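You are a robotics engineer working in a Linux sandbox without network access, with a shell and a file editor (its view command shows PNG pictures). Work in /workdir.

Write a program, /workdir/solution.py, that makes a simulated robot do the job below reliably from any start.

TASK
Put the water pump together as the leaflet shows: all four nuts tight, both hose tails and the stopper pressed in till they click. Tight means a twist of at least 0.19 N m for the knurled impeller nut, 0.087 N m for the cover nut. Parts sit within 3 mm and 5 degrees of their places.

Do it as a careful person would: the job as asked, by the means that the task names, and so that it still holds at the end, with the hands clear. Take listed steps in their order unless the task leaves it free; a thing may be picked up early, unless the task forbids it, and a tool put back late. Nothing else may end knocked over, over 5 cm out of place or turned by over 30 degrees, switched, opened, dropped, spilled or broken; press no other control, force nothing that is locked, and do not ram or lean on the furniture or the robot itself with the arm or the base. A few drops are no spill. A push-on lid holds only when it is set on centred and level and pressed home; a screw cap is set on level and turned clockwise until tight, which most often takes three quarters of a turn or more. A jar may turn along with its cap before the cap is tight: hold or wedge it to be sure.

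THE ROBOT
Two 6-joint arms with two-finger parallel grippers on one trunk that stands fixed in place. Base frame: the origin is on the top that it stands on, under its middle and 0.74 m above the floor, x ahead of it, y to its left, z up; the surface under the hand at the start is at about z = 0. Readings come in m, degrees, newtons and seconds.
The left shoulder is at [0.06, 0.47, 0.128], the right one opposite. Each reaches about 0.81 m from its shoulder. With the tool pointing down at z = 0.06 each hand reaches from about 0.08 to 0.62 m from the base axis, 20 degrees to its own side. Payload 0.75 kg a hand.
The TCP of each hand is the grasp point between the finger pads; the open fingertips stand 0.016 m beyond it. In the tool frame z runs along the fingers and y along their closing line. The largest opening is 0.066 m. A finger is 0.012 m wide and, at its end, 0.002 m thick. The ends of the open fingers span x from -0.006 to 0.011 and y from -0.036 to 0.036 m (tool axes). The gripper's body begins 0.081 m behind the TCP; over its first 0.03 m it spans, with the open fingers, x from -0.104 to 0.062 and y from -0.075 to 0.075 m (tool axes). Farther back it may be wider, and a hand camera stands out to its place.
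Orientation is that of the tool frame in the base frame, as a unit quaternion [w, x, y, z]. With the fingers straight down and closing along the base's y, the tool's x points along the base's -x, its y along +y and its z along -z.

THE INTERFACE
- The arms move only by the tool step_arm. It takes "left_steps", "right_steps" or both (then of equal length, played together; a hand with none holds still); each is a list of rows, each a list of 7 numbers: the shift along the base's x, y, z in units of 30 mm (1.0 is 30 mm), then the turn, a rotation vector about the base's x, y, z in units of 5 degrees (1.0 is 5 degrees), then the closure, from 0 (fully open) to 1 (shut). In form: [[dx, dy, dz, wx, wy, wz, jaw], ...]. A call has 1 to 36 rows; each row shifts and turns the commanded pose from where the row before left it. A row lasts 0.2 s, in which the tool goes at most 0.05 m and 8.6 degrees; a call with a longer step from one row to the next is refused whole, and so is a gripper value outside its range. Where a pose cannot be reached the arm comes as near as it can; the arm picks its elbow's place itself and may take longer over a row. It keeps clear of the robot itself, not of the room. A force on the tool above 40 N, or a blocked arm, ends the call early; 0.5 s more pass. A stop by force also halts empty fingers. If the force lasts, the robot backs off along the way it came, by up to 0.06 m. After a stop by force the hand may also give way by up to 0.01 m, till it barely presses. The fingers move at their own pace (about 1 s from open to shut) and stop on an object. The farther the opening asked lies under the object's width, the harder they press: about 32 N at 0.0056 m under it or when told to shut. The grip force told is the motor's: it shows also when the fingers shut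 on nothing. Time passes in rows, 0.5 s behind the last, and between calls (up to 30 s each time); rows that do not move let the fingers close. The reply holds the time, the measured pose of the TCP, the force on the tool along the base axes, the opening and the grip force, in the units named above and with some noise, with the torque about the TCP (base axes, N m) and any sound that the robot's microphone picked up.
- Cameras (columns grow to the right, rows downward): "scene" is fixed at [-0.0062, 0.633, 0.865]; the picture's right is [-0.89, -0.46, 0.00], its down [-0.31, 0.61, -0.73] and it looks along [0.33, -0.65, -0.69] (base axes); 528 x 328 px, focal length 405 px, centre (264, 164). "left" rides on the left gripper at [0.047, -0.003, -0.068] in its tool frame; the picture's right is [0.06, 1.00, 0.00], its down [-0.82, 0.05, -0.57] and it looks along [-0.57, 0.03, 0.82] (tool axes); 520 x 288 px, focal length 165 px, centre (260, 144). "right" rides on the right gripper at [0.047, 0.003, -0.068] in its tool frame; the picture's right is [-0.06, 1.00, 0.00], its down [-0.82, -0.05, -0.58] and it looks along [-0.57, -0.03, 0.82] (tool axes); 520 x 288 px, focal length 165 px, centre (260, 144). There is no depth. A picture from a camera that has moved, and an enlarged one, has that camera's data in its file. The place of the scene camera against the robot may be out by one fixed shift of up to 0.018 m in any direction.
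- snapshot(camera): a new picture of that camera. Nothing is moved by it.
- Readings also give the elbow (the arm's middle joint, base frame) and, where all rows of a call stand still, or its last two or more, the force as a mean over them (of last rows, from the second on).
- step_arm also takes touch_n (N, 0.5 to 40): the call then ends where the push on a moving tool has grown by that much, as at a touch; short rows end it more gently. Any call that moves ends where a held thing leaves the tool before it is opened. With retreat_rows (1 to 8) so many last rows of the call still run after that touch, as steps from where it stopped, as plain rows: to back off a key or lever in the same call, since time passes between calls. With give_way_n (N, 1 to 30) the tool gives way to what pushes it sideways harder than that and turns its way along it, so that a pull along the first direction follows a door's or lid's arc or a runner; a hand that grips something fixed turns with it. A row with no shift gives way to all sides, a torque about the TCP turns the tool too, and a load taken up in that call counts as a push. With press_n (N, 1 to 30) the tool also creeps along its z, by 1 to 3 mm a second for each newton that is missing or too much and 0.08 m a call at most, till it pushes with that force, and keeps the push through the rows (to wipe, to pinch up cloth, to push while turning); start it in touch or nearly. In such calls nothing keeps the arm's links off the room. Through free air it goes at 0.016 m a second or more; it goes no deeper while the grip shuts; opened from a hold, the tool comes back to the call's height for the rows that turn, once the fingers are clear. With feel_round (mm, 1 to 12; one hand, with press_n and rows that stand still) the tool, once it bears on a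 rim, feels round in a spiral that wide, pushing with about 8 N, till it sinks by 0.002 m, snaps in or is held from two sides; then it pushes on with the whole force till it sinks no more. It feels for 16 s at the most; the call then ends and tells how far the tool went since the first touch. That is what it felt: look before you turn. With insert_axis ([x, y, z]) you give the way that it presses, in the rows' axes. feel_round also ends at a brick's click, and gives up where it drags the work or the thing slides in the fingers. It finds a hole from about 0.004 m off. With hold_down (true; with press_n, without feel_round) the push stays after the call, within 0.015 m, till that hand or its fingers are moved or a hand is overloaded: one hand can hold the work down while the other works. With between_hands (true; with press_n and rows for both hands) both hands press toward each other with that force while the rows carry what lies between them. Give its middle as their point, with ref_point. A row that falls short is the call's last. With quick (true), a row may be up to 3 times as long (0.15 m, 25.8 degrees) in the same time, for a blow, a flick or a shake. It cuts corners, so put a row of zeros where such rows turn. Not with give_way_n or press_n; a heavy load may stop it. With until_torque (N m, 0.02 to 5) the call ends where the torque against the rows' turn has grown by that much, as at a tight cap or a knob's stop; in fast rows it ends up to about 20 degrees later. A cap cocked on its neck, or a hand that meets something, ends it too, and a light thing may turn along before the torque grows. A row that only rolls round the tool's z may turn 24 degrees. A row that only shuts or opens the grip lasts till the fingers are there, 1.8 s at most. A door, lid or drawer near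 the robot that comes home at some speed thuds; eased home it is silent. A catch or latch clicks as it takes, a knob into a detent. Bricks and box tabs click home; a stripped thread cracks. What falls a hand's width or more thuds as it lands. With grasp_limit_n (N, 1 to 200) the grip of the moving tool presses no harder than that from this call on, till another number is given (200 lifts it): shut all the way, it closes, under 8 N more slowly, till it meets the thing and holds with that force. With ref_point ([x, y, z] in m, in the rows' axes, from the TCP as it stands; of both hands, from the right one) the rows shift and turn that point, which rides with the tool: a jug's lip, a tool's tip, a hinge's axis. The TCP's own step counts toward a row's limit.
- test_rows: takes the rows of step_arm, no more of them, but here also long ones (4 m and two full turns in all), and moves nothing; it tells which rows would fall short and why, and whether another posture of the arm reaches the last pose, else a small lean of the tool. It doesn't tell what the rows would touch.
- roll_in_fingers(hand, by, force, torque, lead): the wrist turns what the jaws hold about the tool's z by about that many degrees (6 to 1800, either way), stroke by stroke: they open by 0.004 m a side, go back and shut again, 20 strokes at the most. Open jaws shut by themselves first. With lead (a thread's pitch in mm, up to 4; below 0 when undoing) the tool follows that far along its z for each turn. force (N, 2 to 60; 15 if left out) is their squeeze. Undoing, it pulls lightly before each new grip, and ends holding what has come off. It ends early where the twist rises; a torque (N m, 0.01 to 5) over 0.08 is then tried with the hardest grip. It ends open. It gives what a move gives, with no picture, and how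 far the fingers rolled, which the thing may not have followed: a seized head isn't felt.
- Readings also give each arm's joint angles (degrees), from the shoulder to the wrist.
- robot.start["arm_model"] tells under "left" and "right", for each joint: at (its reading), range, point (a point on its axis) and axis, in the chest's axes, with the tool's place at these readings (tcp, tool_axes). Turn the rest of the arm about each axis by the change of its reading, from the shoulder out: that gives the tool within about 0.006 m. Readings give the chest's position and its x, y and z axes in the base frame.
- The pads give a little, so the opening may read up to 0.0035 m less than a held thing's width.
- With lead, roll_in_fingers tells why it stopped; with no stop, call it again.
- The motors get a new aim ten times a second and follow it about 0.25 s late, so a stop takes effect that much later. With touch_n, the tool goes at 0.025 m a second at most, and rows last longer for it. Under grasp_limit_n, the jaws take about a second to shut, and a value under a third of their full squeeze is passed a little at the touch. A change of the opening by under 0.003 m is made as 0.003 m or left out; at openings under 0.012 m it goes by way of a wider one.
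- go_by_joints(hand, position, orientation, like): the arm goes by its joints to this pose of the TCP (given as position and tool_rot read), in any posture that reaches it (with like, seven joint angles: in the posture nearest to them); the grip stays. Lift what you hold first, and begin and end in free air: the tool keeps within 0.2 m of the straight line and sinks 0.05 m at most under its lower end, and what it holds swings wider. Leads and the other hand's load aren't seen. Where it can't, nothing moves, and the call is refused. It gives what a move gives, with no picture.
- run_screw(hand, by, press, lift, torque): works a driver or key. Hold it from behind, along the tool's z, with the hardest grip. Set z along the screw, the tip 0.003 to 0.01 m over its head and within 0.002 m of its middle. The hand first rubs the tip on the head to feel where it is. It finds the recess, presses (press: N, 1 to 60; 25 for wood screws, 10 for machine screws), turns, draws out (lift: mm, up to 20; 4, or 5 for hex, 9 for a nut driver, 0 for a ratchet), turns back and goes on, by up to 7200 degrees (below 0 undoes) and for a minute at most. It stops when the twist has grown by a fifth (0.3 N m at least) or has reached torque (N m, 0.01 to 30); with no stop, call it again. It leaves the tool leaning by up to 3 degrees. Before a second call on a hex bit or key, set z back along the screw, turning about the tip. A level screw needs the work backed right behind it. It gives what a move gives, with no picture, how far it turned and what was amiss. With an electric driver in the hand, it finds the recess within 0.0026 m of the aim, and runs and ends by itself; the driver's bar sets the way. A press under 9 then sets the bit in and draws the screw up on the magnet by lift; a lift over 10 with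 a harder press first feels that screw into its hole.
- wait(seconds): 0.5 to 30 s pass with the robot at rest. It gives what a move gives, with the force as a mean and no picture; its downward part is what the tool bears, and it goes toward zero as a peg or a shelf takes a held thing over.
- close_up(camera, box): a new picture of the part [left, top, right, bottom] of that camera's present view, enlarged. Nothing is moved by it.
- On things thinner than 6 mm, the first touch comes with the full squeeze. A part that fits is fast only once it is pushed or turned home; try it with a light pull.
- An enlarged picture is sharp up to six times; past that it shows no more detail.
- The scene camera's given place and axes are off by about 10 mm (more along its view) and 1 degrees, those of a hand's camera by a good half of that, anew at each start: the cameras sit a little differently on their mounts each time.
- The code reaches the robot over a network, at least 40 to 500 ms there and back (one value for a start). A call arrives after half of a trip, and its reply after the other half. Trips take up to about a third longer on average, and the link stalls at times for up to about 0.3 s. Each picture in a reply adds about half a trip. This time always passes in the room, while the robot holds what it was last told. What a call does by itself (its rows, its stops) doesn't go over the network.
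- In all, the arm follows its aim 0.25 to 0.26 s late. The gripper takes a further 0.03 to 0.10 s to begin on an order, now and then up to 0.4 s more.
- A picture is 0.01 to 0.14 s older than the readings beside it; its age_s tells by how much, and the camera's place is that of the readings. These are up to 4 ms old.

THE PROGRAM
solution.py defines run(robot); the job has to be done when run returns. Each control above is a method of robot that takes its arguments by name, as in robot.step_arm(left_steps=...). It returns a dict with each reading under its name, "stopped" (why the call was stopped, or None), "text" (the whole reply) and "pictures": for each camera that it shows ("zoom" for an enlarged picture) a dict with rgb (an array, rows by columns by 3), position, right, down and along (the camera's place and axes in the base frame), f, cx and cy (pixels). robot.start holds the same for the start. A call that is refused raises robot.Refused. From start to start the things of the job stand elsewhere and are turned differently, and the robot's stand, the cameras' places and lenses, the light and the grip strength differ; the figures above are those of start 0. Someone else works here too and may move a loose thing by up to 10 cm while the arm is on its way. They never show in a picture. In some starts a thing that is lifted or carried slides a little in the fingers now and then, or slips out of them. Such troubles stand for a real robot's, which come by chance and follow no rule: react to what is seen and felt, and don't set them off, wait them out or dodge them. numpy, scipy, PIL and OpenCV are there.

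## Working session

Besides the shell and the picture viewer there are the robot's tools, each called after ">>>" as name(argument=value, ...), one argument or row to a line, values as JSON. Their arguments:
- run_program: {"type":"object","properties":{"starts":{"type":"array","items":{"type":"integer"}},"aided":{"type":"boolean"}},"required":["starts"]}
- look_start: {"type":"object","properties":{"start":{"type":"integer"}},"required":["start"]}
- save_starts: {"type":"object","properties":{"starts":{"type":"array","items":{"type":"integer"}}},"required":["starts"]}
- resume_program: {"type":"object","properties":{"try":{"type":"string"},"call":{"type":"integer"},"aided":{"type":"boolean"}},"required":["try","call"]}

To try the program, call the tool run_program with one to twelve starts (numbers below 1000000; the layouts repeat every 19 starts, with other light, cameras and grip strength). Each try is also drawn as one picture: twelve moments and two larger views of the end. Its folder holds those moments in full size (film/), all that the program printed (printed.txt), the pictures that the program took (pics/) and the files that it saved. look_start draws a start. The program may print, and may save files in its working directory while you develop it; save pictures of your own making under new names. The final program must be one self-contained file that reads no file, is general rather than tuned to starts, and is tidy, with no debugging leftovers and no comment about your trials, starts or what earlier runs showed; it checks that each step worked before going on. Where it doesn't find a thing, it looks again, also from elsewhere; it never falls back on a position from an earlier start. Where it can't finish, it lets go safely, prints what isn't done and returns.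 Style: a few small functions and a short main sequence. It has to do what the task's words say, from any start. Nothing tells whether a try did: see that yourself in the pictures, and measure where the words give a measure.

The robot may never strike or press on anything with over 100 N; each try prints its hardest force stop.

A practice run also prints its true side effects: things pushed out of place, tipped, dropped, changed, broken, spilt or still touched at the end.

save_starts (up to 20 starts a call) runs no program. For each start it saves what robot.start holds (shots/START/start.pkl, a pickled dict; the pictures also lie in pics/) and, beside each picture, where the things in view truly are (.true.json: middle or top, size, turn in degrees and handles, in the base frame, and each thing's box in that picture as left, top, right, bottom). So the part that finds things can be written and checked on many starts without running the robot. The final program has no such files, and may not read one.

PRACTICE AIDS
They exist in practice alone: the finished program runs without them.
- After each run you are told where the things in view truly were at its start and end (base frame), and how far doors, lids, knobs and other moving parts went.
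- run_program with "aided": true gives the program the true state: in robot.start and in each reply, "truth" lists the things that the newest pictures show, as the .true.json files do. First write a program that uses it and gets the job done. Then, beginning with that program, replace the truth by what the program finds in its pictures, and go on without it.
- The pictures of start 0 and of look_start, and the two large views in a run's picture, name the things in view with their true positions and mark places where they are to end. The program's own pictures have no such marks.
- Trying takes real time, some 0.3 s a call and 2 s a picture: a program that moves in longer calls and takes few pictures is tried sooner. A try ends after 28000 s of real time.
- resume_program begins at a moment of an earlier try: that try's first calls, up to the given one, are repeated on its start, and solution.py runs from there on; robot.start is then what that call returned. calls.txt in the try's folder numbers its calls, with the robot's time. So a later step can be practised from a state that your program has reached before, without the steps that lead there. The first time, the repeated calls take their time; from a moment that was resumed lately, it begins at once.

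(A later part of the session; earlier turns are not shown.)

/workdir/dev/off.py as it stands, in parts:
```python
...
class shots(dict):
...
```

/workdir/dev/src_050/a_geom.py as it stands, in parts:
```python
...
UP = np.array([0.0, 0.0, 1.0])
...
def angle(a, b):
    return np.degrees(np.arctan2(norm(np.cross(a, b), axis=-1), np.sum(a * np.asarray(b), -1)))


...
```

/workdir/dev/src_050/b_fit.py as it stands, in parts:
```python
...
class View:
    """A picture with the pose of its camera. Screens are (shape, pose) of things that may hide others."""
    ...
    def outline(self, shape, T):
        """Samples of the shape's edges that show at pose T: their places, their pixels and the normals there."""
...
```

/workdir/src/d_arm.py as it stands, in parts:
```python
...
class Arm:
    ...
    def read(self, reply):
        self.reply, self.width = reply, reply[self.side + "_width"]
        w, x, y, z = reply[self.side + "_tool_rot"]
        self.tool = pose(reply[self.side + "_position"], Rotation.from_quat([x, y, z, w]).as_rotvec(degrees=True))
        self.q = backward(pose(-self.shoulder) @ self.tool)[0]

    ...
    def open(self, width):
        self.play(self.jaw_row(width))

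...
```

```bash
cd /workdir && cat src/c_parts.py && ls runs | tail -20 && cat dev/off.py && cat dev/pics.py
```

```text
# ---------------------------------------------------------------- the things of the job

STUDS = ray(np.array([0, 120, 240])) * 49
BOARD_TOP, FLANGE_TOP, FULL_OPENING = 0.012, 0.137, 0.066
PUMP_LEVELS = FLANGE_TOP + np.array([1, 10.4, 31]) * MM     # the two flanges and the studs' tops

MOTOR = Shape((0, 0, 0, "0 -12 blue, 58 -12 blue, 58 0 blue, 0 0"),
              (0, 0, 0, "5 0 any ~, 5 34.6 metal, 4 34.6 metal ~, 4 46 metal ~, 3 47 metal, 0 47"),
              *[(x, y, 0, "3 0 metal ~, 3 29 metal ~, 2 30 metal, 0 30") for x, y, _ in STUDS])
MOTOR_BODY = Shape((0, 0, 0, "0 -125 any, 56 -125 any, 56 -12 any, 0 -12"))
MOTOR_FOOT = Shape((0, 0, 4, "0 -125 black, 70 -125 black, 70 -113 black, 0 -113"))
RING = Shape((0, 0, 0, "5.35 0 black, 15 0 black, 15 4.8 black, 13.15 4.8 white, 13.15 9 white, 5.35 9 any, 5.35 0 ~"))
SEAL = Shape((0, 0, 0, "5.3 0 black, 12 0 black, 12 4.5 any, 11 5 any ~, 11 10.8 any ~, 12 10.8 metal, 12 14 pale,"
                       "5.3 14 black, 5.3 0 ~"))
IMPELLER = Shape((0, 0, 0, "5.15 0 brass, 23.65 0 brass, 28.5 0 brass ~, 28.5 8.5 brass, 23.65 8.5 brass, 11 8.5 brass,"
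                           "11 14 brass, 5.15 14 any, 5.15 0 ~"))
KNURLED = Shape((0, 0, 0, "4.15 0 metal, 12.8 0 metal, 12.8 11 metal, 4.15 11 any, 4.15 0 ~"))
GASKET = Shape((0, 0, 0, "35.6 0 red, 58 0 red, 58 3 red, 35.6 3 red, 35.6 0 ~"),
               *[(x, y, 0, "3.5 3.01 any ~, 3.4 3.01") for x, y, _ in STUDS])
COVER = Shape((0, 0, 0, "0 0 blue, 58 0 blue, 58 7.4 blue, 34.4 7.4 blue, 34.4 50 blue, 0 50"),
              *[(0, y, 0, "13.5 50 blue, 13.5 67.8 blue, 9.25 67.8 any, 9.25 52 ~") for y in (17.45, -17.45)],
              (24, 0, 0, "7.05 50 blue, 7.05 67.8 blue, 4.1 67.8 any, 4.1 52 ~"),
              *[(x, y, 0, "3.35 7.41 any ~, 3.25 7.41") for x, y, _ in STUDS])
NUT = Shape((0, 0, 6, "0 0 metal, 5.12 0 metal, 5.12 18.3 metal, 0 18.3"), (0, 0, 0, "3.15 -0.01 any, 3.2 -0.01 ~"),
            (0, 0, 0, "3.2 18.31 any ~, 3.15 18.31"))
STOPPER = Shape((0, 0, 0, "0 0 yellow, 2.85 0 yellow, 4.05 1.5 yellow ~, 4.05 15.9 yellow, 7 15.9 yellow, 7 30 yellow, 0 30"))
STRAINER = Shape((0, 0, 0, "0 28 black, 8.8 28 black ~, 8.8 0 metal, 12.5 0 metal, 12.5 28.9 metal, 9 32 pale, 0 32"))
BLACK_TAIL, ORANGE_TAIL = (
    Shape((0, 0, 0, f"0 0 {p}, 7.9 0 {p}, 9.15 1.5 {p} ~, 9.15 16"), (0, 0, 8, f"0 16 {p}, 12.5 16 {p}, 12.5 26.1 {p}, 0 26.1"),
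          (0, 0, 0, f"8.5 26.1 {p}, 7.15 34 {p} ~, 8.5 34 {p}, 7.15 42 {p} ~, 8.5 42 {p}, 7 50 {p}, 4.8 50 any, 0 50"))
    for p in ("black", "orange"))


# A nut's pitch, the grip's height over its seat (mm), the longest stroke, the grip to run it down (N), its twist when tight (N m).
Thread = namedtuple("Thread", "pitch height stroke grip twist")


class Thing:
    """A part of the pump. Lengths are in mm, and heights run along its own axis."""
    T = None            # its pose, once that is known
    mounted = False     # whether it is on the pump
    score = 0           # how sure its picture was
    tilts = [0]         # how its axis may stand when it is laid down
    fallen = False      # after a mishap, it may lie any way up and on other things
    period = 15         # turned by this angle, it is the same
    two_ended = False   # either end may be up
    reach = 0           # how far from its axis it is gripped
    force = 200         # the hardest grip (N)
    lean = 30           # how far the hand may lean from its axis to put it on
    lever = 0.7         # up to which lever (m) a shoulder bears it with ease
    landmark = None     # what shows where its base is, if that is hidden
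    bears_on = ()       # what it takes down to the seat with it
    bite = 2.5          # sunk this far, it is surely on
    let_go = 0          # the height over its seat at which the fingers open
    top = None          # the height of the face to press on, and the opening for that
    tight_fit = False   # it has to be pressed home
    push = 33           # the force (N, as read) at which pressing ends if nothing clicks
    thread = None       # if it is a nut
    slack = 2.0         # how far over its seat it may seem to stand in the end

    def __init__(self, name, shape, base=None, seat=(0, 0, 0), entry=0, width=0, heights=(), **facts):
        """Its seat is a place on its base; at the entry height over that, it first meets its shaft, stud or socket."""
        self.name, self.shape, self.base, self.seat = name, shape, base, pose(np.multiply(seat, MM))
        self.entry, self.width, self.heights = entry, width * MM, heights
        vars(self).update(facts)
        self.spins = spin(np.arange(0, 360, self.period))

    @property
    def middle(self):
        return carry(self.T, self.shape.middle)

    @property
    def place(self):
        return self.base.T @ self.seat

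    @property
    def height(self):
        return gap(self.place, self.T)[2]

    @property
    def on_its_head(self):
        return 90 not in self.tilts and angle(self.T[:3, 2], UP) > 125

    def lose(self):
        self.T, self.score, self.fallen = None, 0, True

    def symmetries(self):
        flip = rise(2 * self.shape.middle[2]) @ pose(turn=[180, 0, 0])
        return np.concatenate([self.spins, self.spins @ flip]) if self.two_ended else self.spins

    def grips(self, slew=0):
        """Poses of the hand in the part's frame, and a cost for each. A deep grip is best; one by the ends is for need.

        With a slew, the fingers come at the part askew and straighten it as they shut."""
        turns, flips = (range(0, self.period, 15), (0, 180)) if self.reach else (range(0, self.period, 180), [0])
        leans = range(-135, 136, 15) if self.period <= 15 else range(-45, 46, 15)
        turn, lean, height, depth, flip = np.array(list(product(turns, leans, self.heights, (4, 2, 0), flips)), float).T
        place = pose(np.c_[0 * turn, 0 * turn + self.reach, height] * MM, [slew, 0, 0])
        grips = spin(turn) @ place @ leaning(0, lean, flip) @ rise(depth * MM)
        end_on = (lean == flip / 3 - 30) * (self.lean > 30)     # the camera would not see how a slender part is tipped
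        cost = (4 - depth) / 2 + np.abs(height - self.heights[0]) / 3 + 2 * end_on
        if self.period > 15:
            return grips, cost
        shifts = np.array([(0, 0, 3), (0, 0, 1.5), (0, 0, 0), (3, 0, 1.5), (-3, 0, 1.5)]) * MM
        return np.r_[grips, pose(self.shape.middle, [90 + slew / 2, 0, 0]) @ pose(shifts)], np.r_[cost, 2, 3, 4, 7, 7]

    def span(self, grips):
        """The part's width between the fingers in these grips."""
        return np.where(np.abs(grips[..., 2, 1]) > 0.7, 2 * self.shape.middle[2], self.width)


def pump_parts(motor):
    """The parts in the leaflet's order."""
    gasket = Thing("gasket", GASKET, motor, (0, 0, 0), 30, 22.4, [1.2], period=120, reach=46.8, force=15, let_go=25.5, slack=30)
    cover = Thing("cover", COVER, motor, (0, 0, 3), 27, 62, [57.5, 60], period=360, lever=0.445, bears_on=[gasket], top=(67.8, 10))
    return [Thing("ceramic ring", RING, motor, (0, 0, 0), 47, 30, [5.5, 7, 2], top=(9, 14)),
            Thing("shaft seal", SEAL, motor, (0, 0, 9), 38, 24, [7, 9], tilts=(0, 90), top=(14, 14), tight_fit=True),
            Thing("impeller", IMPELLER, motor, (0, 0, 23), 24, 57, [5.5, 7], top=(14, 13)),
            Thing("impeller nut", KNURLED, motor, (0, 0, 37), 10, 26, [6, 8], tilts=(0, 90), two_ended=True, bite=0.7, let_go=8,
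                  thread=Thread(1.25, 5, 40, 16, 0.19), slack=1.6),
            gasket, cover,
            *[Thing(f"cover nut {i + 1}", NUT, motor, stud + 10.4 * UP, 19.6, 11.5, [11, 13], tilts=(90, 0), two_ended=True,
                    landmark=cover, lean=65, let_go=6, thread=Thread(1, 16, 48, 200, 0.087), slack=0.9) for i, stud in enumerate(STUDS)],
            Thing("stopper", STOPPER, cover, (24, 0, 51.9), 15.9, 14, [23, 25], tilts=(90, 180), lean=65, let_go=5,
                  top=(30, 6), tight_fit=True, push=38),
            *[Thing(f"{colour} hose tail", shape, cover, (0, y, 51.8), 16, 26, [21], tilts=(90, 0), lean=65, let_go=5,
                    top=(26.1, 19.5), tight_fit=True, push=38)
              for colour, shape, y in (("black", BLACK_TAIL, 17.45), ("orange", ORANGE_TAIL, -17.45))],
            Thing("strainer", STRAINER, cover, (0, 17.45, 77.9), 24, 25, [21, 17], tilts=(0, 90), lean=65, top=(32, 8))]


def finger_edges(width):
    """The edges of both fingers that their own camera sees against the table."""
    lines = []
    for side in (-1, 1):
        y = width / MM / 2
        lines += [[(4.9 + 0.207 * d, side * (y + 1.75 + 0.438 * d), -d) for d in (1, 22)],
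                  [(-4.9 - 0.355 * d, side * (y - 0.07 + 0.1 * d), -d) for d in (1, 22)],
                  [(x, side * y, 0) for x in (-4.2, 4.2)]]
    return Shape(lines=lines)


def finger_planes(width):
    """Each finger, a little enlarged, as the planes that bound it (inside is negative)."""
    return [np.array([[0, 0, 1, -0.8 * MM], [1, 0, 0.21, -5.7 * MM], [-1, 0, 0.36, -5.7 * MM],
                      [0, -side, -0.1, width / 2 - 0.8 * MM], [0, side, 0.45, -width / 2 - 2.6 * MM]])
            for side in (-1, 1)]


def hand_points(width):
    """Points on the hand, each with the room (last column) that it needs round it."""
    fingers = [(x * (4.9 + (0.207 if x > 0 else 0.355) * d), side * (width / MM / 2 + y), -d, d / 12)
               for d in (0, 5, 10, 16, 23, 31, 40, 55, 75) for x in (-1, 0, 1) for side in (-1, 1)
               for y in (0.1 * d, 1.75 + 0.44 * d)]
    body = product((-38, 0, 30), (-75, -38, 0, 38, 75), (-97, -130), [10])
    bracket = [(x, y, z, 10) for x, z in ((-68, -106), (-97, -106), (-105, -120), (-112, -137), (-75, -155)) for y in (-25, 0, 25)]
    camera = product([60], (-22, 22), (-79, -105), [10])
    return np.array([*fingers, *body, *bracket, *camera, (0, 0, -180, 45)]) * MM
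050_start208
050_start209
050_start210
050_start211
051_start0
051_start1
051_start2
051_start3
052_start212
052_start213
052_start214
052_start215
052_start216
052_start217
052_start218
052_start220
052_start223
052_start224
052_start230
052_start249
import glob
for f in sorted(glob.glob('/workdir/src/*.py')): exec(open(f).read())
exec(open('/workdir/dev/tools.py').read())
def rundir(run): return sorted(glob.glob(f'/workdir/runs/{run}') or glob.glob(f'/workdir/runs/*_start{run}'))[-1]
class shots(dict):
    def __init__(self,run):
        for f in sorted(glob.glob(rundir(run)+'/shots?.pkl')): self.update({s['n']:s for s in pickle.load(open(f,'rb'))})
    def __getitem__(self,n):
        s=dict(self.get(n)); s['rgb']=cv2.imdecode(s['jpg'],1)[...,::-1].copy(); v=View(s,s['T'],s['fingers']); v.rec=s; v.screens=[(globals()[k],T) for k,T in s.get('screens',[])]; return v
exec(open('/workdir/dev/start0.py').read()); np.set_printoptions(precision=2,suppress=True,linewidth=170)
class R: start=START0
def bench_at(run,tag):
    st=pickle.load(open(rundir(run)+f'/ck_{tag}.pkl','rb')); b=Bench(R); by={t.name:t for t in [b.motor,*b.things]}
    for k,v in st['things'].items(): vars(by[k]).update(v)
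    for a,d in zip(b.arms,st['arms']): vars(a).update(d); a.held=by.get(a.held)
    vars(b).update(st['rest']); return b
def ck(run,tag): return pickle.load(open(f'/workdir/runs/{run}/ck_{tag}.pkl','rb'))
def survey_data(run):
    d=pickle.load(open(f'/workdir/runs/{run}/survey.pkl','rb')); V=[]
    for o in d['views']:
        o['rgb']=cv2.imdecode(o['jpg'],1); v=View(o,o['T'],o['fingers']); v.kind=o['kind']; v.truth=o.get('truth'); v.of=o.get('of'); v.side=o['side']; v.run=run; V.append(v)
    return d,V
RUNS=[f'042_start{i}' for i in range(20,32) if i!=27]
# usage: pics.py run cols scale n1 n2 ... (a-b ranges); suffix r = raw
import sys
exec(open('/workdir/dev/off.py').read())
S=shots(sys.argv[1]); ims=[]
for a in sys.argv[4:]:
    raw=a.endswith('r'); a=a.rstrip('r'); lo,hi=map(int,a.split('-')) if '-' in a else (int(a),int(a))
    for n in S:
        if lo<=n<=hi:
            v=S[n]; F=sorted(v.rec['fits'].items(),key=lambda f:-f[1][1])[:1]
            ims.append(label(draw(v,[] if raw else [(globals()[k],T) for k,(T,s) in F]),f"{n} {v.rec['side'][0]} {v.rec['tag']}"))
sheet(ims,int(sys.argv[2]),sc=float(sys.argv[3])); print(len(ims))
```

```bash
cd /workdir && cat src/b_fit.py && cat dev/tr
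```

```text
# ---------------------------------------------------------------- shapes and their fit to pictures

# A tint is (greenness, warmth). A paint tells how well each tint agrees with it; bare metal mirrors the ground.
TINTS = {"board": (0.17, 0.04), "wood": (0.05, 0.27), "grey": (0, 0.04), "blue": (0, -0.28), "red": (-0.28, 0.5),
         "orange": (0.05, 0.62), "brass": (0.25, 0.52), "yellow": (0.48, 0.68)}
BOARD, WOOD, GREY, BLUE, RED = range(5)
PAINTS = {"metal": (0.6, 0.6, 1, 0.2, 0, 0, 0, 0), "black": (0.2, 0.4, 1, 0.1, 0, 0, 0, 0), "white": (0, 0, 1, 0, 0, 0, 0, 0),
          "blue": (0, 0, 0.3, 1, 0, 0, 0, 0), "red": (0, 0, 0, 0, 1, 0.3, 0, 0), "orange": (0, 0.2, 0, 0, 0.5, 1, 0.6, 0.2),
          "brass": (0.1, 0.4, 0.1, 0, 0, 0.7, 1, 0.8), "yellow": (0, 0, 0, 0, 0, 0.1, 0.7, 1),
          "pale": (0.6, 0.6, 1, 0.2, 0, 0, 0, 0), "any": (0.8,) * 8}
LIGHTNESS = {"black": (0, 0.9), "pale": (0.87, 9), "white": (1, 9)}     # against the picture as a whole
WIDE = (24, 16, 10, 6, 4, 3)     # how far (pixels) the rounds of a fit seek an edge


class Shape:
    """A solid made of turned bodies. A body is (x, y, sides, profile); sides is 0 for a round one.

    A profile runs from below outward, up and inward. Each corner reads "radius height paint" (mm; the paint is
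    that of the next face), with a "~" behind it where no clear edge shows."""

    def __init__(self, *bodies, lines=()):
        faces, self.paint, self.blocks, edges = [], [], [], [self.line(*line) for line in lines]
        for x, y, sides, text in bodies:
            profile = [entry.split() for entry in text.split(",")]
            corner = np.array([entry[:2] for entry in profile], float)
            out = np.diff(corner, axis=0)[:, ::-1] * [1, -1]
            out /= norm(out, axis=1, keepdims=True)
            for i, (r, z) in enumerate(corner):
                if i < len(out):
                    faces.append([x, y, r, z, *corner[i + 1], sides])
                    self.paint.append(profile[i][2])
                    if corner[i + 1, 1] > z + 1:
                        widest = max(r, corner[i + 1, 0]) * (1.1 if sides else 1)
                        self.blocks.append(np.array([x, y, corner[:, 0].min() or -99, widest, z, corner[i + 1, 1]]) * MM)
                if r > 0 and profile[i][-1] != "~":
                    edges.append(self.rim(np.array([x, y, z]), r, sides, out[max(i - 1, 0)], out[min(i, len(out) - 1)]))
                if sides and i < len(out) and out[i, 0] > 0.99:
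                    half = 180 / sides
                    for a in np.arange(half, 360, 2 * half):
                        foot = [x, y, z] + ray(a) * r / np.cos(np.radians(half))
                        edges.append(self.line(foot, foot + (corner[i + 1, 1] - z) * UP, ray(a - half), ray(a + half)))
        self.faces = np.array(faces, float).reshape(-1, 7) * MM
        self.fixed, sides = np.concatenate(edges, 1), max([body[2] for body in bodies], default=0)
        self.rolls = np.arange(0, 360 / sides, 15) if sides else [0]
        self.middle = (self.fixed[0].min(0) + self.fixed[0].max(0)) / 2
        self.radius = norm(self.fixed[0] - self.middle, axis=1).max()

    @staticmethod
    def line(a, b, left=(1, 0, 0), right=(-1, 0, 0)):
        """Samples of a straight edge: place, direction and the normals of the two faces that meet there."""
        a, b = np.array(a, float), np.array(b, float)
        places = np.linspace(a, b, int(norm(b - a) / 1.2) + 3)[1:-1] * MM
        return np.array(np.broadcast_arrays(places, (b - a) / norm(b - a), left, right))

    @staticmethod
    def rim(centre, r, sides, before, after):
        count = 24 * int(np.clip(r / 4, 1 + (r > 4), 5))
        around = (np.arange(count) + 0.5) * 360 / count
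        facing = np.round(around / 360 * sides) * 360 / sides if sides else around
        places = centre + ray(around) * r / np.cos(np.radians(around - facing))[:, None]
        return np.array([places * MM, ray(facing + 90), *[ray(facing) * n[0] + UP * n[1] for n in (before, after)]])

    def edges(self, eye):
        """Samples of the sharp edges, and of the outlines of round walls as seen from the eye."""
        f = self.faces
        x, y, r0, z0, r1, z1 = f[(f[:, 5] - f[:, 3] > 2.5 * MM) & (f[:, 6] == 0), :6].T[:, :, None, None]
        slope, along = (r1 - r0) / (z1 - z0), np.linspace(0.1, 0.9, 7)
        half = np.arccos(np.clip((r0 + slope * (eye[2] - z0)) / np.hypot(eye[0] - x, eye[1] - y), -1, 1))
        around = np.arctan2(eye[1] - y, eye[0] - x) + half * np.array([[1], [-1]]) + 0 * along
        c, s, r = np.cos(around), np.sin(around), r0 + along * (r1 - r0)
        rows = [(x + r * c, y + r * s, z0 + along * (z1 - z0)), (slope * c, slope * s, 1), (c, s, -slope), (c, s, -slope)]
        outline = np.array([np.stack(np.broadcast_arrays(*row), -1).reshape(-1, 3) for row in rows])
        return np.concatenate([self.fixed, outline], 1)

    def distance(self, points):
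        """A lower bound of each point's distance from the solid; negative inside."""
        x, y, bore, wide, low, high = np.array(self.blocks).T[:, :, None]
        r, z = np.hypot(points[:, 0] - x, points[:, 1] - y), points[:, 2]
        return np.maximum(np.maximum(r - wide, bore - r), np.maximum(low - z, z - high)).min(0)

    def cast(self, origin, way):
        """For each ray, where (in units of its way) it first meets the solid, and on which face."""
        if not len(self.faces):
            return np.full(len(way), np.inf), np.zeros(len(way), int)
        x, y, r0, z0, r1, z1 = self.faces.T[:6, :, None]
        ox, oy, oz = np.broadcast_to(origin, way.shape).T
        ox, oy, (dx, dy, dz), flat = ox - x, oy - y, way.T, z0 == z1
        with np.errstate(all="ignore"):
            slope = np.where(flat, 0, (r1 - r0) / (z1 - z0))
            r = r0 + slope * (oz - z0)
            a, b = dx * dx + dy * dy - (slope * dz) ** 2, ox * dx + oy * dy - slope * dz * r
            root = np.sqrt(b * b - a * (ox * ox + oy * oy - r * r))
            t = (z0 - oz) / dz
            r = np.hypot(ox + t * dx, oy + t * dy)
            first = np.where(flat & (t > 0) & ((r - r0) * (r - r1) <= 0), t, np.inf)
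            for t in ((-b - root) / a, (-b + root) / a):
                z = oz + t * dz
                first = np.where(~flat & (t > 0) & ((z - z0) * (z - z1) <= 0) & (t < first), t, first)
        return first.min(0), first.argmin(0)


class View:
    """A picture with the pose of its camera. Screens are (shape, pose) of things that may hide others."""

    def __init__(self, picture, T, fingers=()):
        self.rgb, self.f, self.T = picture["rgb"], picture["f"], T
        self.centre = np.array([picture["cx"], picture["cy"]]) - 0.5
        self.size = np.array(self.rgb.shape[1::-1])
        self.tone = cv2.GaussianBlur(np.sqrt(self.rgb.astype(np.float32)) * 16, (0, 0), 0.8)
        self.fingers, self.screens = fingers, []

    @cached_property
    def tints(self):
        """For each pixel, the number of the nearest of the TINTS; board and table give the white balance."""
        r, g, b = np.log(cv2.GaussianBlur(self.rgb, (0, 0), 1).astype(np.float32) + 8).transpose(2, 0, 1)
        hue, known = np.dstack([g - (r + b) / 2, (r - b) / 2]), np.array(list(TINTS.values()), np.float32)
        tints = ((hue[::4, ::4, None] - known) ** 2).sum(3).argmin(2)
        ground = tints <= WOOD
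        if ground.mean() > 0.1:
            hue -= np.median((hue[::4, ::4] - known[tints])[ground], 0)
        return ((hue[:, :, None] - known) ** 2).sum(3).argmin(2)

    def grid(self, step):
        return np.stack(np.meshgrid(*[np.arange(0, n, step) + (step - 1) / 2 for n in self.size]), -1)

    def pixels(self, points):
        seen = carry(inv(self.T), points)
        return self.f * seen[..., :2] / np.maximum(seen[..., 2:], 1e-3) + self.centre

    def rays(self, pixels):
        return np.concatenate([(pixels - self.centre) / self.f, np.ones_like(pixels[..., :1])], -1) @ self.T[:3, :3].T

    def on_plane(self, pixels, height):
        way = self.rays(np.asarray(pixels, float))
        return self.T[:3, 3] + way * (height - self.T[2, 3]) / np.minimum(way[..., 2:], -1e-3)

    def shows(self, points):
        """Which points lie in the picture and behind neither a finger nor a screen."""
        px, eye = self.pixels(points), self.T[:3, 3]
        clear = np.all((px > 3) & (px < self.size - 4), 1)
        for planes in self.fingers:
            start, end = planes[:, :3] @ eye + planes[:, 3], points @ planes[:, :3].T + planes[:, 3]
            t = start / (start - end + 1e-12)
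            clear &= np.where(end < start, t, 0).max(1) >= np.where(end >= start, t, 1).min(1).clip(max=1)
        for shape, T in self.screens:
            local = carry(inv(T), points)
            clear &= shape.cast(local, carry(inv(T), eye) - local)[0] > 1
        return clear

    def outline(self, shape, T):
        """Samples of the shape's edges that show at pose T: their places, their pixels and the normals there."""
        eye = carry(inv(T), self.T[:3, 3])
        place, way, left, right = shape.edges(eye)
        sight = (eye - place) / norm(eye - place, axis=1, keepdims=True)
        keep = np.flatnonzero(np.maximum((left * sight).sum(1), (right * sight).sum(1)) > -0.01)
        lifted = (place + (left + right) * 0.15 * MM)[keep]
        keep = keep[(shape.cast(lifted, eye - lifted)[0] > 1) & self.shows(carry(T, lifted))]
        px = self.pixels(carry(T, place[keep]))
        along = self.pixels(carry(T, place[keep] + way[keep] * 1e-4)) - px
        return place[keep], px, along[:, ::-1] * [-1, 1] / (norm(along, axis=1, keepdims=True) + 1e-12)

    def match(self, shape, T, reach):
        """Looks for the shape's edges near where pose T puts them.

        Gives the model points, the pixels found, the edges' normals in the picture and weights from 0 to 1."""
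        place, px, across = self.outline(shape, T)
        if not len(place):
            return place, px, across, np.zeros(0)
        along, steps = across[:, ::-1] * [1, -1], np.arange(-reach - 2.0, reach + 3)
        line = px[:, None] + across[:, None] * steps[:, None]
        profile = sum(cv2.remap(self.tone, (line + side * along[:, None]).astype(np.float32), None, cv2.INTER_LINEAR,
                                borderMode=cv2.BORDER_REPLICATE) for side in (-1.5, 0, 1.5)) / 3
        slope = norm(profile[:, 2:] - profile[:, :-2], axis=2) / 2
        mid = slope[:, 1:-1]
        peak = (mid >= slope[:, :-2]) & (mid >= slope[:, 2:])
        j = (peak * (np.minimum(mid, 12) + 0.1 * mid) * np.exp(-(steps[2:-2] / reach) ** 2)).argmax(1)
        i = np.arange(len(j))
        a, b, c = slope[i, j], slope[i, j + 1], slope[i, j + 2]
        offset = steps[j + 2] + np.clip(0.5 * (a - c) / np.minimum(a - 2 * b + c, -1e-6), -0.5, 0.5)
        return place, px + across * offset[:, None], across, np.clip((b - 1.5) / 5, 0, 1) * peak[i, j]


def fit(views, shape, T, spread, reaches=(14, 9, 6, 4, 3), prior=None):
    """Moves pose T till the shape's edges lie on those in the pictures; spread (mm, degrees) is its doubt.

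    Gives the pose and the share of the visible edges that were found."""
    prior, stiff = T if prior is None else prior, np.diag(np.asarray(spread, float) ** -2)
    for reach in reaches:
        found = [view.match(shape, T, reach) for view in views]
        for _ in range(2):
            H, g, hits = stiff.copy(), stiff @ gap(T, prior), []
            for view, (place, px, across, weight) in zip(views, found):
                world = carry(T, place)
                seen = carry(inv(view.T), world)
                miss = ((px - view.f * seen[:, :2] / seen[:, 2:] - view.centre) * across).sum(1)
                pull = np.c_[across, -(across * seen[:, :2]).sum(1) / seen[:, 2]] * view.f / seen[:, 2:] @ view.T[:3, :3].T
                J = np.c_[pull * MM, np.radians(np.cross(world - T[:3, 3], pull))]
                w = weight / (1 + (3.5 * miss / reach) ** 2) ** 1.5 / (reach / 2) ** 2
                H, g = H + J.T @ (J * w[:, None]), g + J.T @ (w * miss)
                hits.append(weight * np.exp(-(miss / 1.2) ** 2))
            T = nudge(T, np.linalg.solve(H, g))
    hits = np.concatenate(hits)
    return T, hits.sum() / max(len(hits), 20)


def best_fit(views, shape, T, spread, tries=8, **how):
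    """The best of several fits that begin round pose T."""
    starts = [T] + [nudge(T, RNG.normal(size=6) * spread * 0.7) for _ in range(tries - 1)]
    return max((fit(views, shape, start, spread, prior=T, **how) for start in starts), key=itemgetter(1))


def scan(view, shape, poses, reach):
    """Slides the shape's outline at each pose over the picture, by up to so many pixels.

    Gives the poses, each moved on its level to where it fits best, the best first."""
    size = view.f * shape.radius / norm(carry(poses[0], shape.middle) - view.T[:3, 3])
    scale = min(1, 24 / size)
    small = cv2.resize(view.tone, None, fx=scale, fy=scale, interpolation=cv2.INTER_AREA)
    dx, dy = (cv2.Sobel(small, cv2.CV_32F, *order) / 8 for order in ((1, 0), (0, 1)))
    whole, reach, maps = np.sqrt((dx * dx + dy * dy).sum(2)) + 1e-6, int(reach * scale) + 1, []
    for c, s, _ in ray(np.arange(8) * 22.5):
        part = norm(float(c) * dx + float(s) * dy, axis=2)
        strength = cv2.dilate(np.clip((whole - 2) / 10, 0, 1) * (part / whole) ** 8, np.ones((2, 2)))
        maps.append(np.pad(cv2.GaussianBlur(strength, (0, 0), 0.7), reach))
    windows, results = sliding_window_view(np.array(maps), (2 * reach + 1,) * 2, (1, 2)), []
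    for T in poses:
        _, px, across = view.outline(shape, T)
        step = len(px) // 150 + 1
        x, y = np.clip(np.round((px[::step] + 0.5) * scale), 0, np.array(small.shape[1::-1]) - 1).astype(int).T
        score = windows[np.round(bearing(across[::step].T) / 22.5).astype(int) % 8, y, x].sum(0) / max(len(x), 30)
        middle, shift = carry(T, shape.middle), (np.array(np.unravel_index(score.argmax(), score.shape))[::-1] - reach) / scale
        results.append((score.max(), pose(view.on_plane(view.pixels(middle) + shift, middle[2]) - middle) @ T))
    return [T for _, T in sorted(results, key=lambda result: -result[0])]


def likeness(view, shape, T, blob=None):
    """How well the colours agree with the shape's paints at pose T, and how much of the blob it covers."""
    px = view.pixels(carry(T, shape.fixed[0]))
    low, high = np.clip([px.min(0), px.max(0)], 0, view.size - 1)
    grid = np.stack(np.meshgrid(*np.linspace(low, high, 40).T), -1).reshape(-1, 2)
    depth, face = shape.cast(carry(inv(T), view.T[:3, 3]), view.rays(grid) @ T[:3, :3])
    on = np.flatnonzero(depth < np.inf)
    on = on[view.shows(view.T[:3, 3] + view.rays(grid[on]) * depth[on, None])]
    if len(on) < 100:
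        return 0, 0
    x, y = np.round(grid[on]).astype(int).T
    agreement = np.array([PAINTS[name] for name in shape.paint])[face[on], view.tints[y, x]]
    light = view.tone[y, x].mean(1) / np.median(view.tone[::8, ::8])
    least, most = np.array([LIGHTNESS.get(name, (0, 9)) for name in shape.paint])[face[on]].T
    agreement *= np.clip(1 + 4 * np.minimum(light - least, most - light), 0, 1)
    return agreement.mean(), blob is None or min(1, blob[y, x].sum() * np.prod(high - low) / 39 ** 2 / blob.sum())
#!/bin/bash
# tr run from to [grep -v pattern]
d=$(ls -d /workdir/runs/$1 2>/dev/null || ls -d /workdir/runs/*_start$1 | tail -1)
awk -v a=$2 -v b=$3 '($1+0>=a && $1+0<=b){f=1} ($1+0>b){f=0} f' $d/trace.txt | grep -Ev "${4:-^$}" | sed -E 's/ +/ /g; s/\[ /[/g; s/\. / /g; s/\.\]/]/g; s/-0 /0 /g; s/ \]/]/g' | cut -c1-${W:-170}
```

```bash
cd /workdir && W=170 dev/tr 230 1210 1330 | grep -v "^ *[0-9]* *step" | head -90; python3 dev/pics.py 230 4 0.7 1222-1226 1256-1260 1315-1319
```

```text
1212 sight r strainer 24 0.57 [-0.1 1.1 -0.5 -0.1 -0.2] true[6 2 1] tilt 90/90
1213 arrive r [0.1 0.6 1.4] x1
1214 sight r strainer 24 0.71 [0 0.2 0.5 -0.2 -0.4] true[6 2 0] tilt 90/90
1216 arrive r [0.1 0.1 0.3] x2
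1217 shut r 200 23.2
1219 sight r strainer 24 0.87 [0.2 -0.1 -0.1 0 0.1] true[5 2 0] tilt 90/90
1219 put_on r strainer
1219 line_up r strainer
1223 sight r strainer 24 0.86 [0.1 0.2 0 0.5 -0.2] true[4 2 0] tilt 0/0
1224 sight r cover 24 0.00 [0 0 0 0 0] true[3 2 0] tilt 0/0
1225 sight r cover 72 0.29 [8.8 3.6 0.4 0 0.1] true[-6 -2 -1] tilt 0/0
1225 !! locate Failed('the cover is not where it should be')
1225 come_clear l
1227 come_clear r
1228 set_down r
1231 arrive r [0.2 1.2 0.1] x1
1234 touch_down r 4.89 33.4/2 31.4/7 31.3/10
1234 release r
1237 sweep [328.2 -399.5 23.7]
1240 examine [326.7 -399.3] 745 2 0
1242 recognise strainer [330.2 -397.6] 733 2 0.68 [327.9 -399.2 23.3] true[6 2 1] tilt 90/89
1242 plan strainer 0.333 right lean 30/60 tip [3.5 0 19] open 37
1242 pick strainer
1246 sight r strainer 24 0.63 [0.3 -0.2 0.3 0.4 0.8] true[6 2 1] tilt 90/90
1247 arrive r [0.6 0.4 0.3] x1
1248 sight r strainer 24 0.71 [0 0.5 0.1 -0.1 -0.1] true[6 2 0] tilt 90/90
1250 arrive r [-0.1 -0.3 0.6] x2
1251 shut r 200 23.2
1253 sight r strainer 24 0.86 [-0.2 0.3 0 0 0] true[6 2 0] tilt 90/90
1253 put_on r strainer
1253 line_up r strainer
1257 sight r strainer 24 0.79 [-0.1 -0.1 0 0.3 0] true[4 2 1] tilt 0/0
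1258 sight r cover 24 0.00 [-0.5 0.4 0 0 0] true[4 1 0] tilt 0/0
1259 sight r cover 72 0.49 [8.5 7.2 0.9 -0.1 0] true[-5 -6 -1] tilt 0/0
1262 arrive r 0.3 1.8 [0 0 1.1] x3
1268 touch_down r 2.87 3.5 281.7/2 279.9/4 278.0/3 278.0/3 278.0/5 277.4/5
1268 probe r strainer [0 -0.4 0] False [0.9 2.1 -2.2 0.2 1.6] F[-6.3 -5.8 4.8]
1274 arrive r 0.3 1.8 [-0.1 -0.1 -0.1] x5
1280 touch_down r 4.13 3.5 279.9/0 278.0/-1 277.9/2 277.8/3 277.5/4 277.4/7
1280 probe r strainer [-0.1 -1.4 0] False [1.9 1.1 -2.2 0.2 1.6] F[-5.4 -5 6.6]
1286 arrive r 0.3 1.8 [0.5 0 -1.7] x5
1292 touch_down r 5.75 3.5 280.1/-1 278.6/1 278.0/4 277.8/1 277.7/4 277.6/7
1292 probe r strainer [0.1 0.7 0] False [1.5 3.6 -2.1 -0.1 1.5] F[-5 -4.8 6.9]
1296 arrive r 0.3 1.8 [0.2 -0.2 -0.5] x3
1302 touch_down r 4.49 3.5 279.8/0 278.5/1 278.4/1 278.3/3 278.2/4 277.8/7
1302 probe r strainer [-0.3 -2.2 0] False [1 1.1 -1.8 0.2 2.1] F[-7 -5.2 6.9]
1306 arrive r 0.3 1.8 [0 0.2 0.2] x3
1312 touch_down r 3.77 3.5 282.2/0 280.1/0 278.1/1 278.0/0 277.9/2 277.8/4
1312 probe r strainer [0.4 1.8 0] False [1.1 3.3 -1.9 -0.1 1.5] F[-6.2 -5 4.2]
1313 line_up r strainer
1316 sight r strainer 24 0.88 [-0.3 -1.4 -0.2 -2.6 0.8] true[4 2 0] tilt 3/2
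1317 sight r cover 24 0.00 [0 0 0 0 0] true[-5 -6 -1] tilt 0/0
1318 sight r cover 72 0.45 [7 9.4 0.8 0 0] true[-13 -15 -2] tilt 0/0
1323 arrive r 0.3 1.8 [0.3 0.4 -0.7] x5
1326 touch_down r 4.71 3.5 281.3/2 278.0/1 275.7/0
1327 sight r strainer 24 0.89 [0.2 0.6 -0.5 1.4 -0.3] true[3 1 0] tilt 1/1
1327 probe r strainer [-0.3 0.7 0] True [0.6 3.1 -5.2 1.1 0.9] F[-3.5 -1.3 0.4]
1330 release r
9
```

View /tmp/v.png

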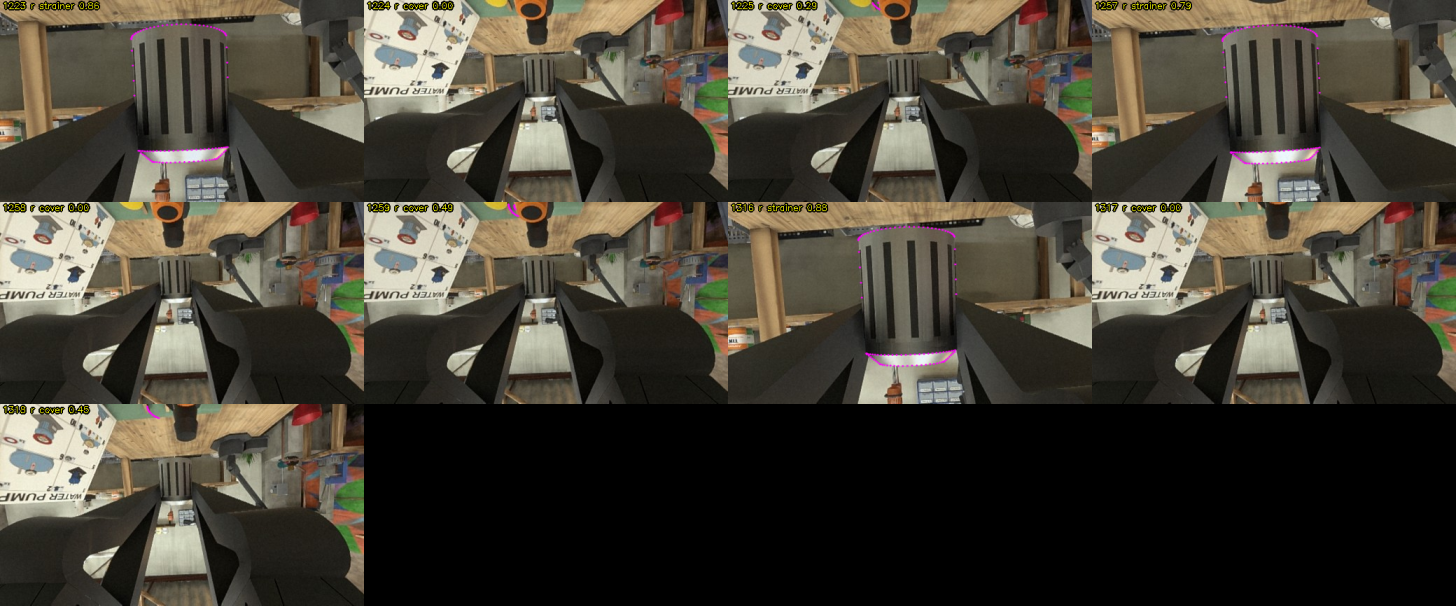

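```bash
cd /workdir && cat > /tmp/c10.py <<'E'
import sys
exec(open('/workdir/dev/off.py').read())
from collections import defaultdict
N=defaultdict(list); L=[]
for d in sorted(glob.glob('/workdir/runs/052_*')+glob.glob('/workdir/runs/049_*')):
    run=d.split('/')[-1]
    try: S=shots(run)
    except Exception as e: print(run,e); continue
    tr=open(d+'/trace.txt').read().splitlines()
    cur=None; lu={}
    for l in tr:
        w=l.split()
        if len(w)>2 and w[1]=='line_up': cur=' '.join(w[3:])
        elif len(w)>2 and w[1] in('probe','!!'): cur=None
        elif len(w)>3 and w[1]=='sight' and cur and w[3]=='cover' and w[4]!='nut': lu[int(w[0])]=cur
    for n in S:
        rec=S.get(n)
        if len(rec['fits'])!=1: continue
        (k,(T,s)),=rec['fits'].items()
        v=View(dict(rgb=np.zeros((*cv2.imdecode(rec['jpg'],cv2.IMREAD_REDUCED_GRAYSCALE_8).shape,3),np.uint8),f=rec['f'],cx=rec['cx'],cy=rec['cy']),rec['T'],rec['fingers']); v.size=v.size*8
        v.screens=[(globals()[k2],T2) for k2,T2 in rec.get('screens',[])]
        c=len(v.outline(globals()[k],T)[0])
        N[k].append((c,round(s,2),run,n))
        if n in lu and k=='COVER' and 'cover'!=lu[n]: L.append((lu[n][:9],int(angle(v.T[:3,2],-UP)),c,round(s,2),run,n))
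for k,v in N.items():
    v.sort(); print(k,len(globals()[k].fixed[0]),len(v),[(a,b) for a,b,_,_ in v[:12]], 'med',v[len(v)//2][0])
for l in sorted(L):
    if l[1]>70 or l[3]<0.55: print(*l)
E
OMP_NUM_THREADS=1 python3 /tmp/c10.py 2>&1 | sed 's/np.float64//g' | cut -c1-230
```

```text
MOTOR 384 1093 [(0, (0.0)), (0, (0.0)), (0, (0.0)), (0, (0.0)), (0, (0.0)), (0, (0.0)), (0, (0.0)), (0, (0.0)), (0, (0.0)), (0, (0.0)), (1, (0.04)), (1, (0.09))] med 222
MOTOR_FOOT 284 48 [(75, (0.85)), (81, (0.86)), (110, (0.87)), (110, (0.88)), (111, (0.86)), (113, (0.68)), (113, (0.78)), (113, (0.87)), (114, (0.82)), (114, (0.83)), (114, (0.85)), (115, (0.84))] med 124
COVER 1080 909 [(0, (0.0)), (0, (0.0)), (0, (0.0)), (9, (0.29)), (15, (0.45)), (19, (0.49)), (22, (0.9)), (90, (0.74)), (93, (0.71)), (106, (0.75)), (139, (0.7)), (141, (0.72))] med 535
BLACK_TAIL 552 238 [(224, (0.77)), (226, (0.59)), (230, (0.61)), (232, (0.66)), (237, (0.75)), (240, (0.73)), (244, (0.69)), (246, (0.81)), (247, (0.7)), (247, (0.8)), (250, (0.59)), (250, (0.79))] med 307
GASKET 552 176 [(128, (0.91)), (147, (0.94)), (154, (0.86)), (154, (0.93)), (158, (0.9)), (158, (0.93)), (161, (0.92)), (161, (0.93)), (162, (0.89)), (162, (0.97)), (164, (0.9)), (167, (0.93))] med 221
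RING 384 157 [(158, (0.73)), (159, (0.79)), (159, (0.81)), (160, (0.93)), (161, (0.86)), (161, (0.86)), (164, (0.78)), (164, (0.84)), (164, (0.86)), (177, (0.87)), (180, (0.82)), (180, (0.84))] med 224
SEAL 384 213 [(102, (0.83)), (103, (0.94)), (131, (0.98)), (139, (0.78)), (159, (0.89)), (162, (0.85)), (162, (0.89)), (162, (0.93)), (170, (0.75)), (170, (0.82)), (171, (0.73)), (171, (0.79))] med 207
IMPELLER 552 162 [(96, (0.89)), (191, (0.6)), (227, (0.65)), (229, (0.65)), (229, (0.74)), (231, (0.62)), (237, (0.72)), (238, (0.69)), (238, (0.71)), (317, (0.49)), (317, (0.51)), (317, (0.56))] med 367
KNURLED 240 210 [(102, (0.8)), (102, (0.81)), (106, (0.78)), (120, (0.76)), (120, (0.76)), (120, (0.83)), (126, (0.59)), (129, (0.81)), (129, (0.82)), (129, (0.82)), (129, (0.84)), (129, (0.89))] med 164
NUT 240 675 [(47, (0.86)), (50, (0.83)), (50, (0.87)), (61, (1.0)), (63, (0.84)), (63, (0.94)), (63, (0.95)), (67, (0.93)), (68, (0.9)), (69, (0.82)), (69, (0.86)), (70, (0.91))] med 129
STOPPER 168 213 [(45, (0.88)), (45, (0.88)), (46, (0.91)), (47, (0.96)), (49, (0.83)), (49, (0.87)), (49, (0.9)), (49, (0.93)), (50, (0.79)), (50, (0.89)), (50, (0.9)), (50, (0.92))] med 85
ORANGE_TAIL 552 234 [(215, (0.88)), (228, (0.83)), (230, (0.78)), (234, (0.66)), (238, (0.63)), (239, (0.79)), (239, (0.86)), (243, (0.15)), (243, (0.89)), (245, (0.79)), (247, (0.72)), (247, (0.73))] med 312
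STRAINER 240 173 [(49, (0.98)), (89, (0.82)), (94, (0.89)), (100, (0.86)), (100, (0.87)), (101, (0.86)), (102, (0.79)), (103, (0.88)), (116, (0.82)), (117, (0.86)), (118, (0.91)), (126, (0.8))] med 155
black hos 78 446 0.63 049_start105 1059
black hos 79 358 0.82 049_start113 1099
black hos 79 405 0.74 052_start216 1190
black hos 79 406 0.73 052_start230 1101
black hos 79 418 0.76 052_start249 1166
black hos 79 418 0.8 052_start220 1453
black hos 79 432 0.78 049_start106 1258
black hos 79 436 0.74 052_start213 1378
black hos 79 453 0.7 052_start223 1204
black hos 95 414 0.75 049_start115 1044
cover nut 76 303 0.72 052_start217 808
cover nut 76 317 0.76 052_start217 1074
cover nut 76 346 0.71 052_start217 1013
cover nut 76 350 0.74 052_start217 942
cover nut 76 364 0.72 052_start217 876
cover nut 79 247 0.8 049_start103 652
cover nut 79 248 0.77 049_start103 887
cover nut 79 255 0.75 049_start107 601
cover nut 79 255 0.78 052_start214 1060
cover nut 79 260 0.75 049_start107 795
cover nut 79 278 0.76 052_start217 1444
cover nut 79 288 0.74 052_start218 624
cover nut 79 293 0.81 049_start106 1072
cover nut 79 302 0.73 049_start107 696
cover nut 79 342 0.68 049_start115 847
cover nut 79 364 0.74 052_start230 746
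cover nut 80 246 0.77 052_start218 777
cover nut 80 249 0.71 052_start215 953
cover nut 80 289 0.79 049_start120 897
cover nut 80 298 0.76 052_start217 1287
cover nut 89 370 0.72 049_start115 597
cover nut 92 300 0.76 052_start216 582
cover nut 92 324 0.77 049_start110 759
cover nut 93 242 0.8 049_start113 876
cover nut 93 245 0.82 052_start224 604
cover nut 93 298 0.79 049_start120 1115
cover nut 94 219 0.72 049_start113 755
cover nut 94 257 0.82 049_start111 955
cover nut 94 295 0.76 052_start220 701
cover nut 94 303 0.75 052_start215 798
cover nut 94 308 0.77 049_start106 699
cover nut 96 256 0.83 049_start105 722
orange ho 79 364 0.72 049_start119 1116
orange ho 79 376 0.68 052_start223 1281
orange ho 79 381 0.67 049_start105 1118
orange ho 79 386 0.75 049_start106 1349
orange ho 79 387 0.73 052_start224 1276
orange ho 79 392 0.71 049_start108 1681
orange ho 79 411 0.71 052_start213 1471
orange ho 93 387 0.68 049_start113 1179
orange ho 94 376 0.75 052_start220 1506
orange ho 94 379 0.72 052_start217 1751
orange ho 94 386 0.66 049_start110 1142
stopper 78 479 0.84 049_start113 1020
stopper 79 332 0.91 052_start214 1226
stopper 79 389 0.85 052_start218 1114
stopper 79 403 0.86 052_start220 1401
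stopper 79 524 0.76 049_start108 1559
stopper 79 569 0.8 049_start106 1204
stopper 80 327 0.9 052_start212 1130
stopper 80 334 0.92 049_start119 997
stopper 80 390 0.85 049_start111 1133
stopper 80 440 0.79 049_start103 1021
stopper 94 274 0.91 052_start249 1111
stopper 94 398 0.85 052_start213 1301
stopper 94 484 0.72 052_start216 1109
stopper 95 344 0.86 052_start230 1043
stopper 95 350 0.85 049_start107 913
stopper 95 435 0.73 049_start115 972
strainer 73 90 0.74 052_start215 1353
strainer 79 22 0.9 052_start249 1292
strainer 79 93 0.71 049_start111 1348
strainer 79 149 0.74 052_start216 1297
strainer 80 170 0.68 049_start103 1260
strainer 94 0 0.0 052_start230 1224
strainer 94 0 0.0 052_start230 1258
strainer 94 0 0.0 052_start230 1317
strainer 94 9 0.29 052_start230 1225
strainer 94 15 0.45 052_start230 1318
strainer 94 19 0.49 052_start230 1259
```

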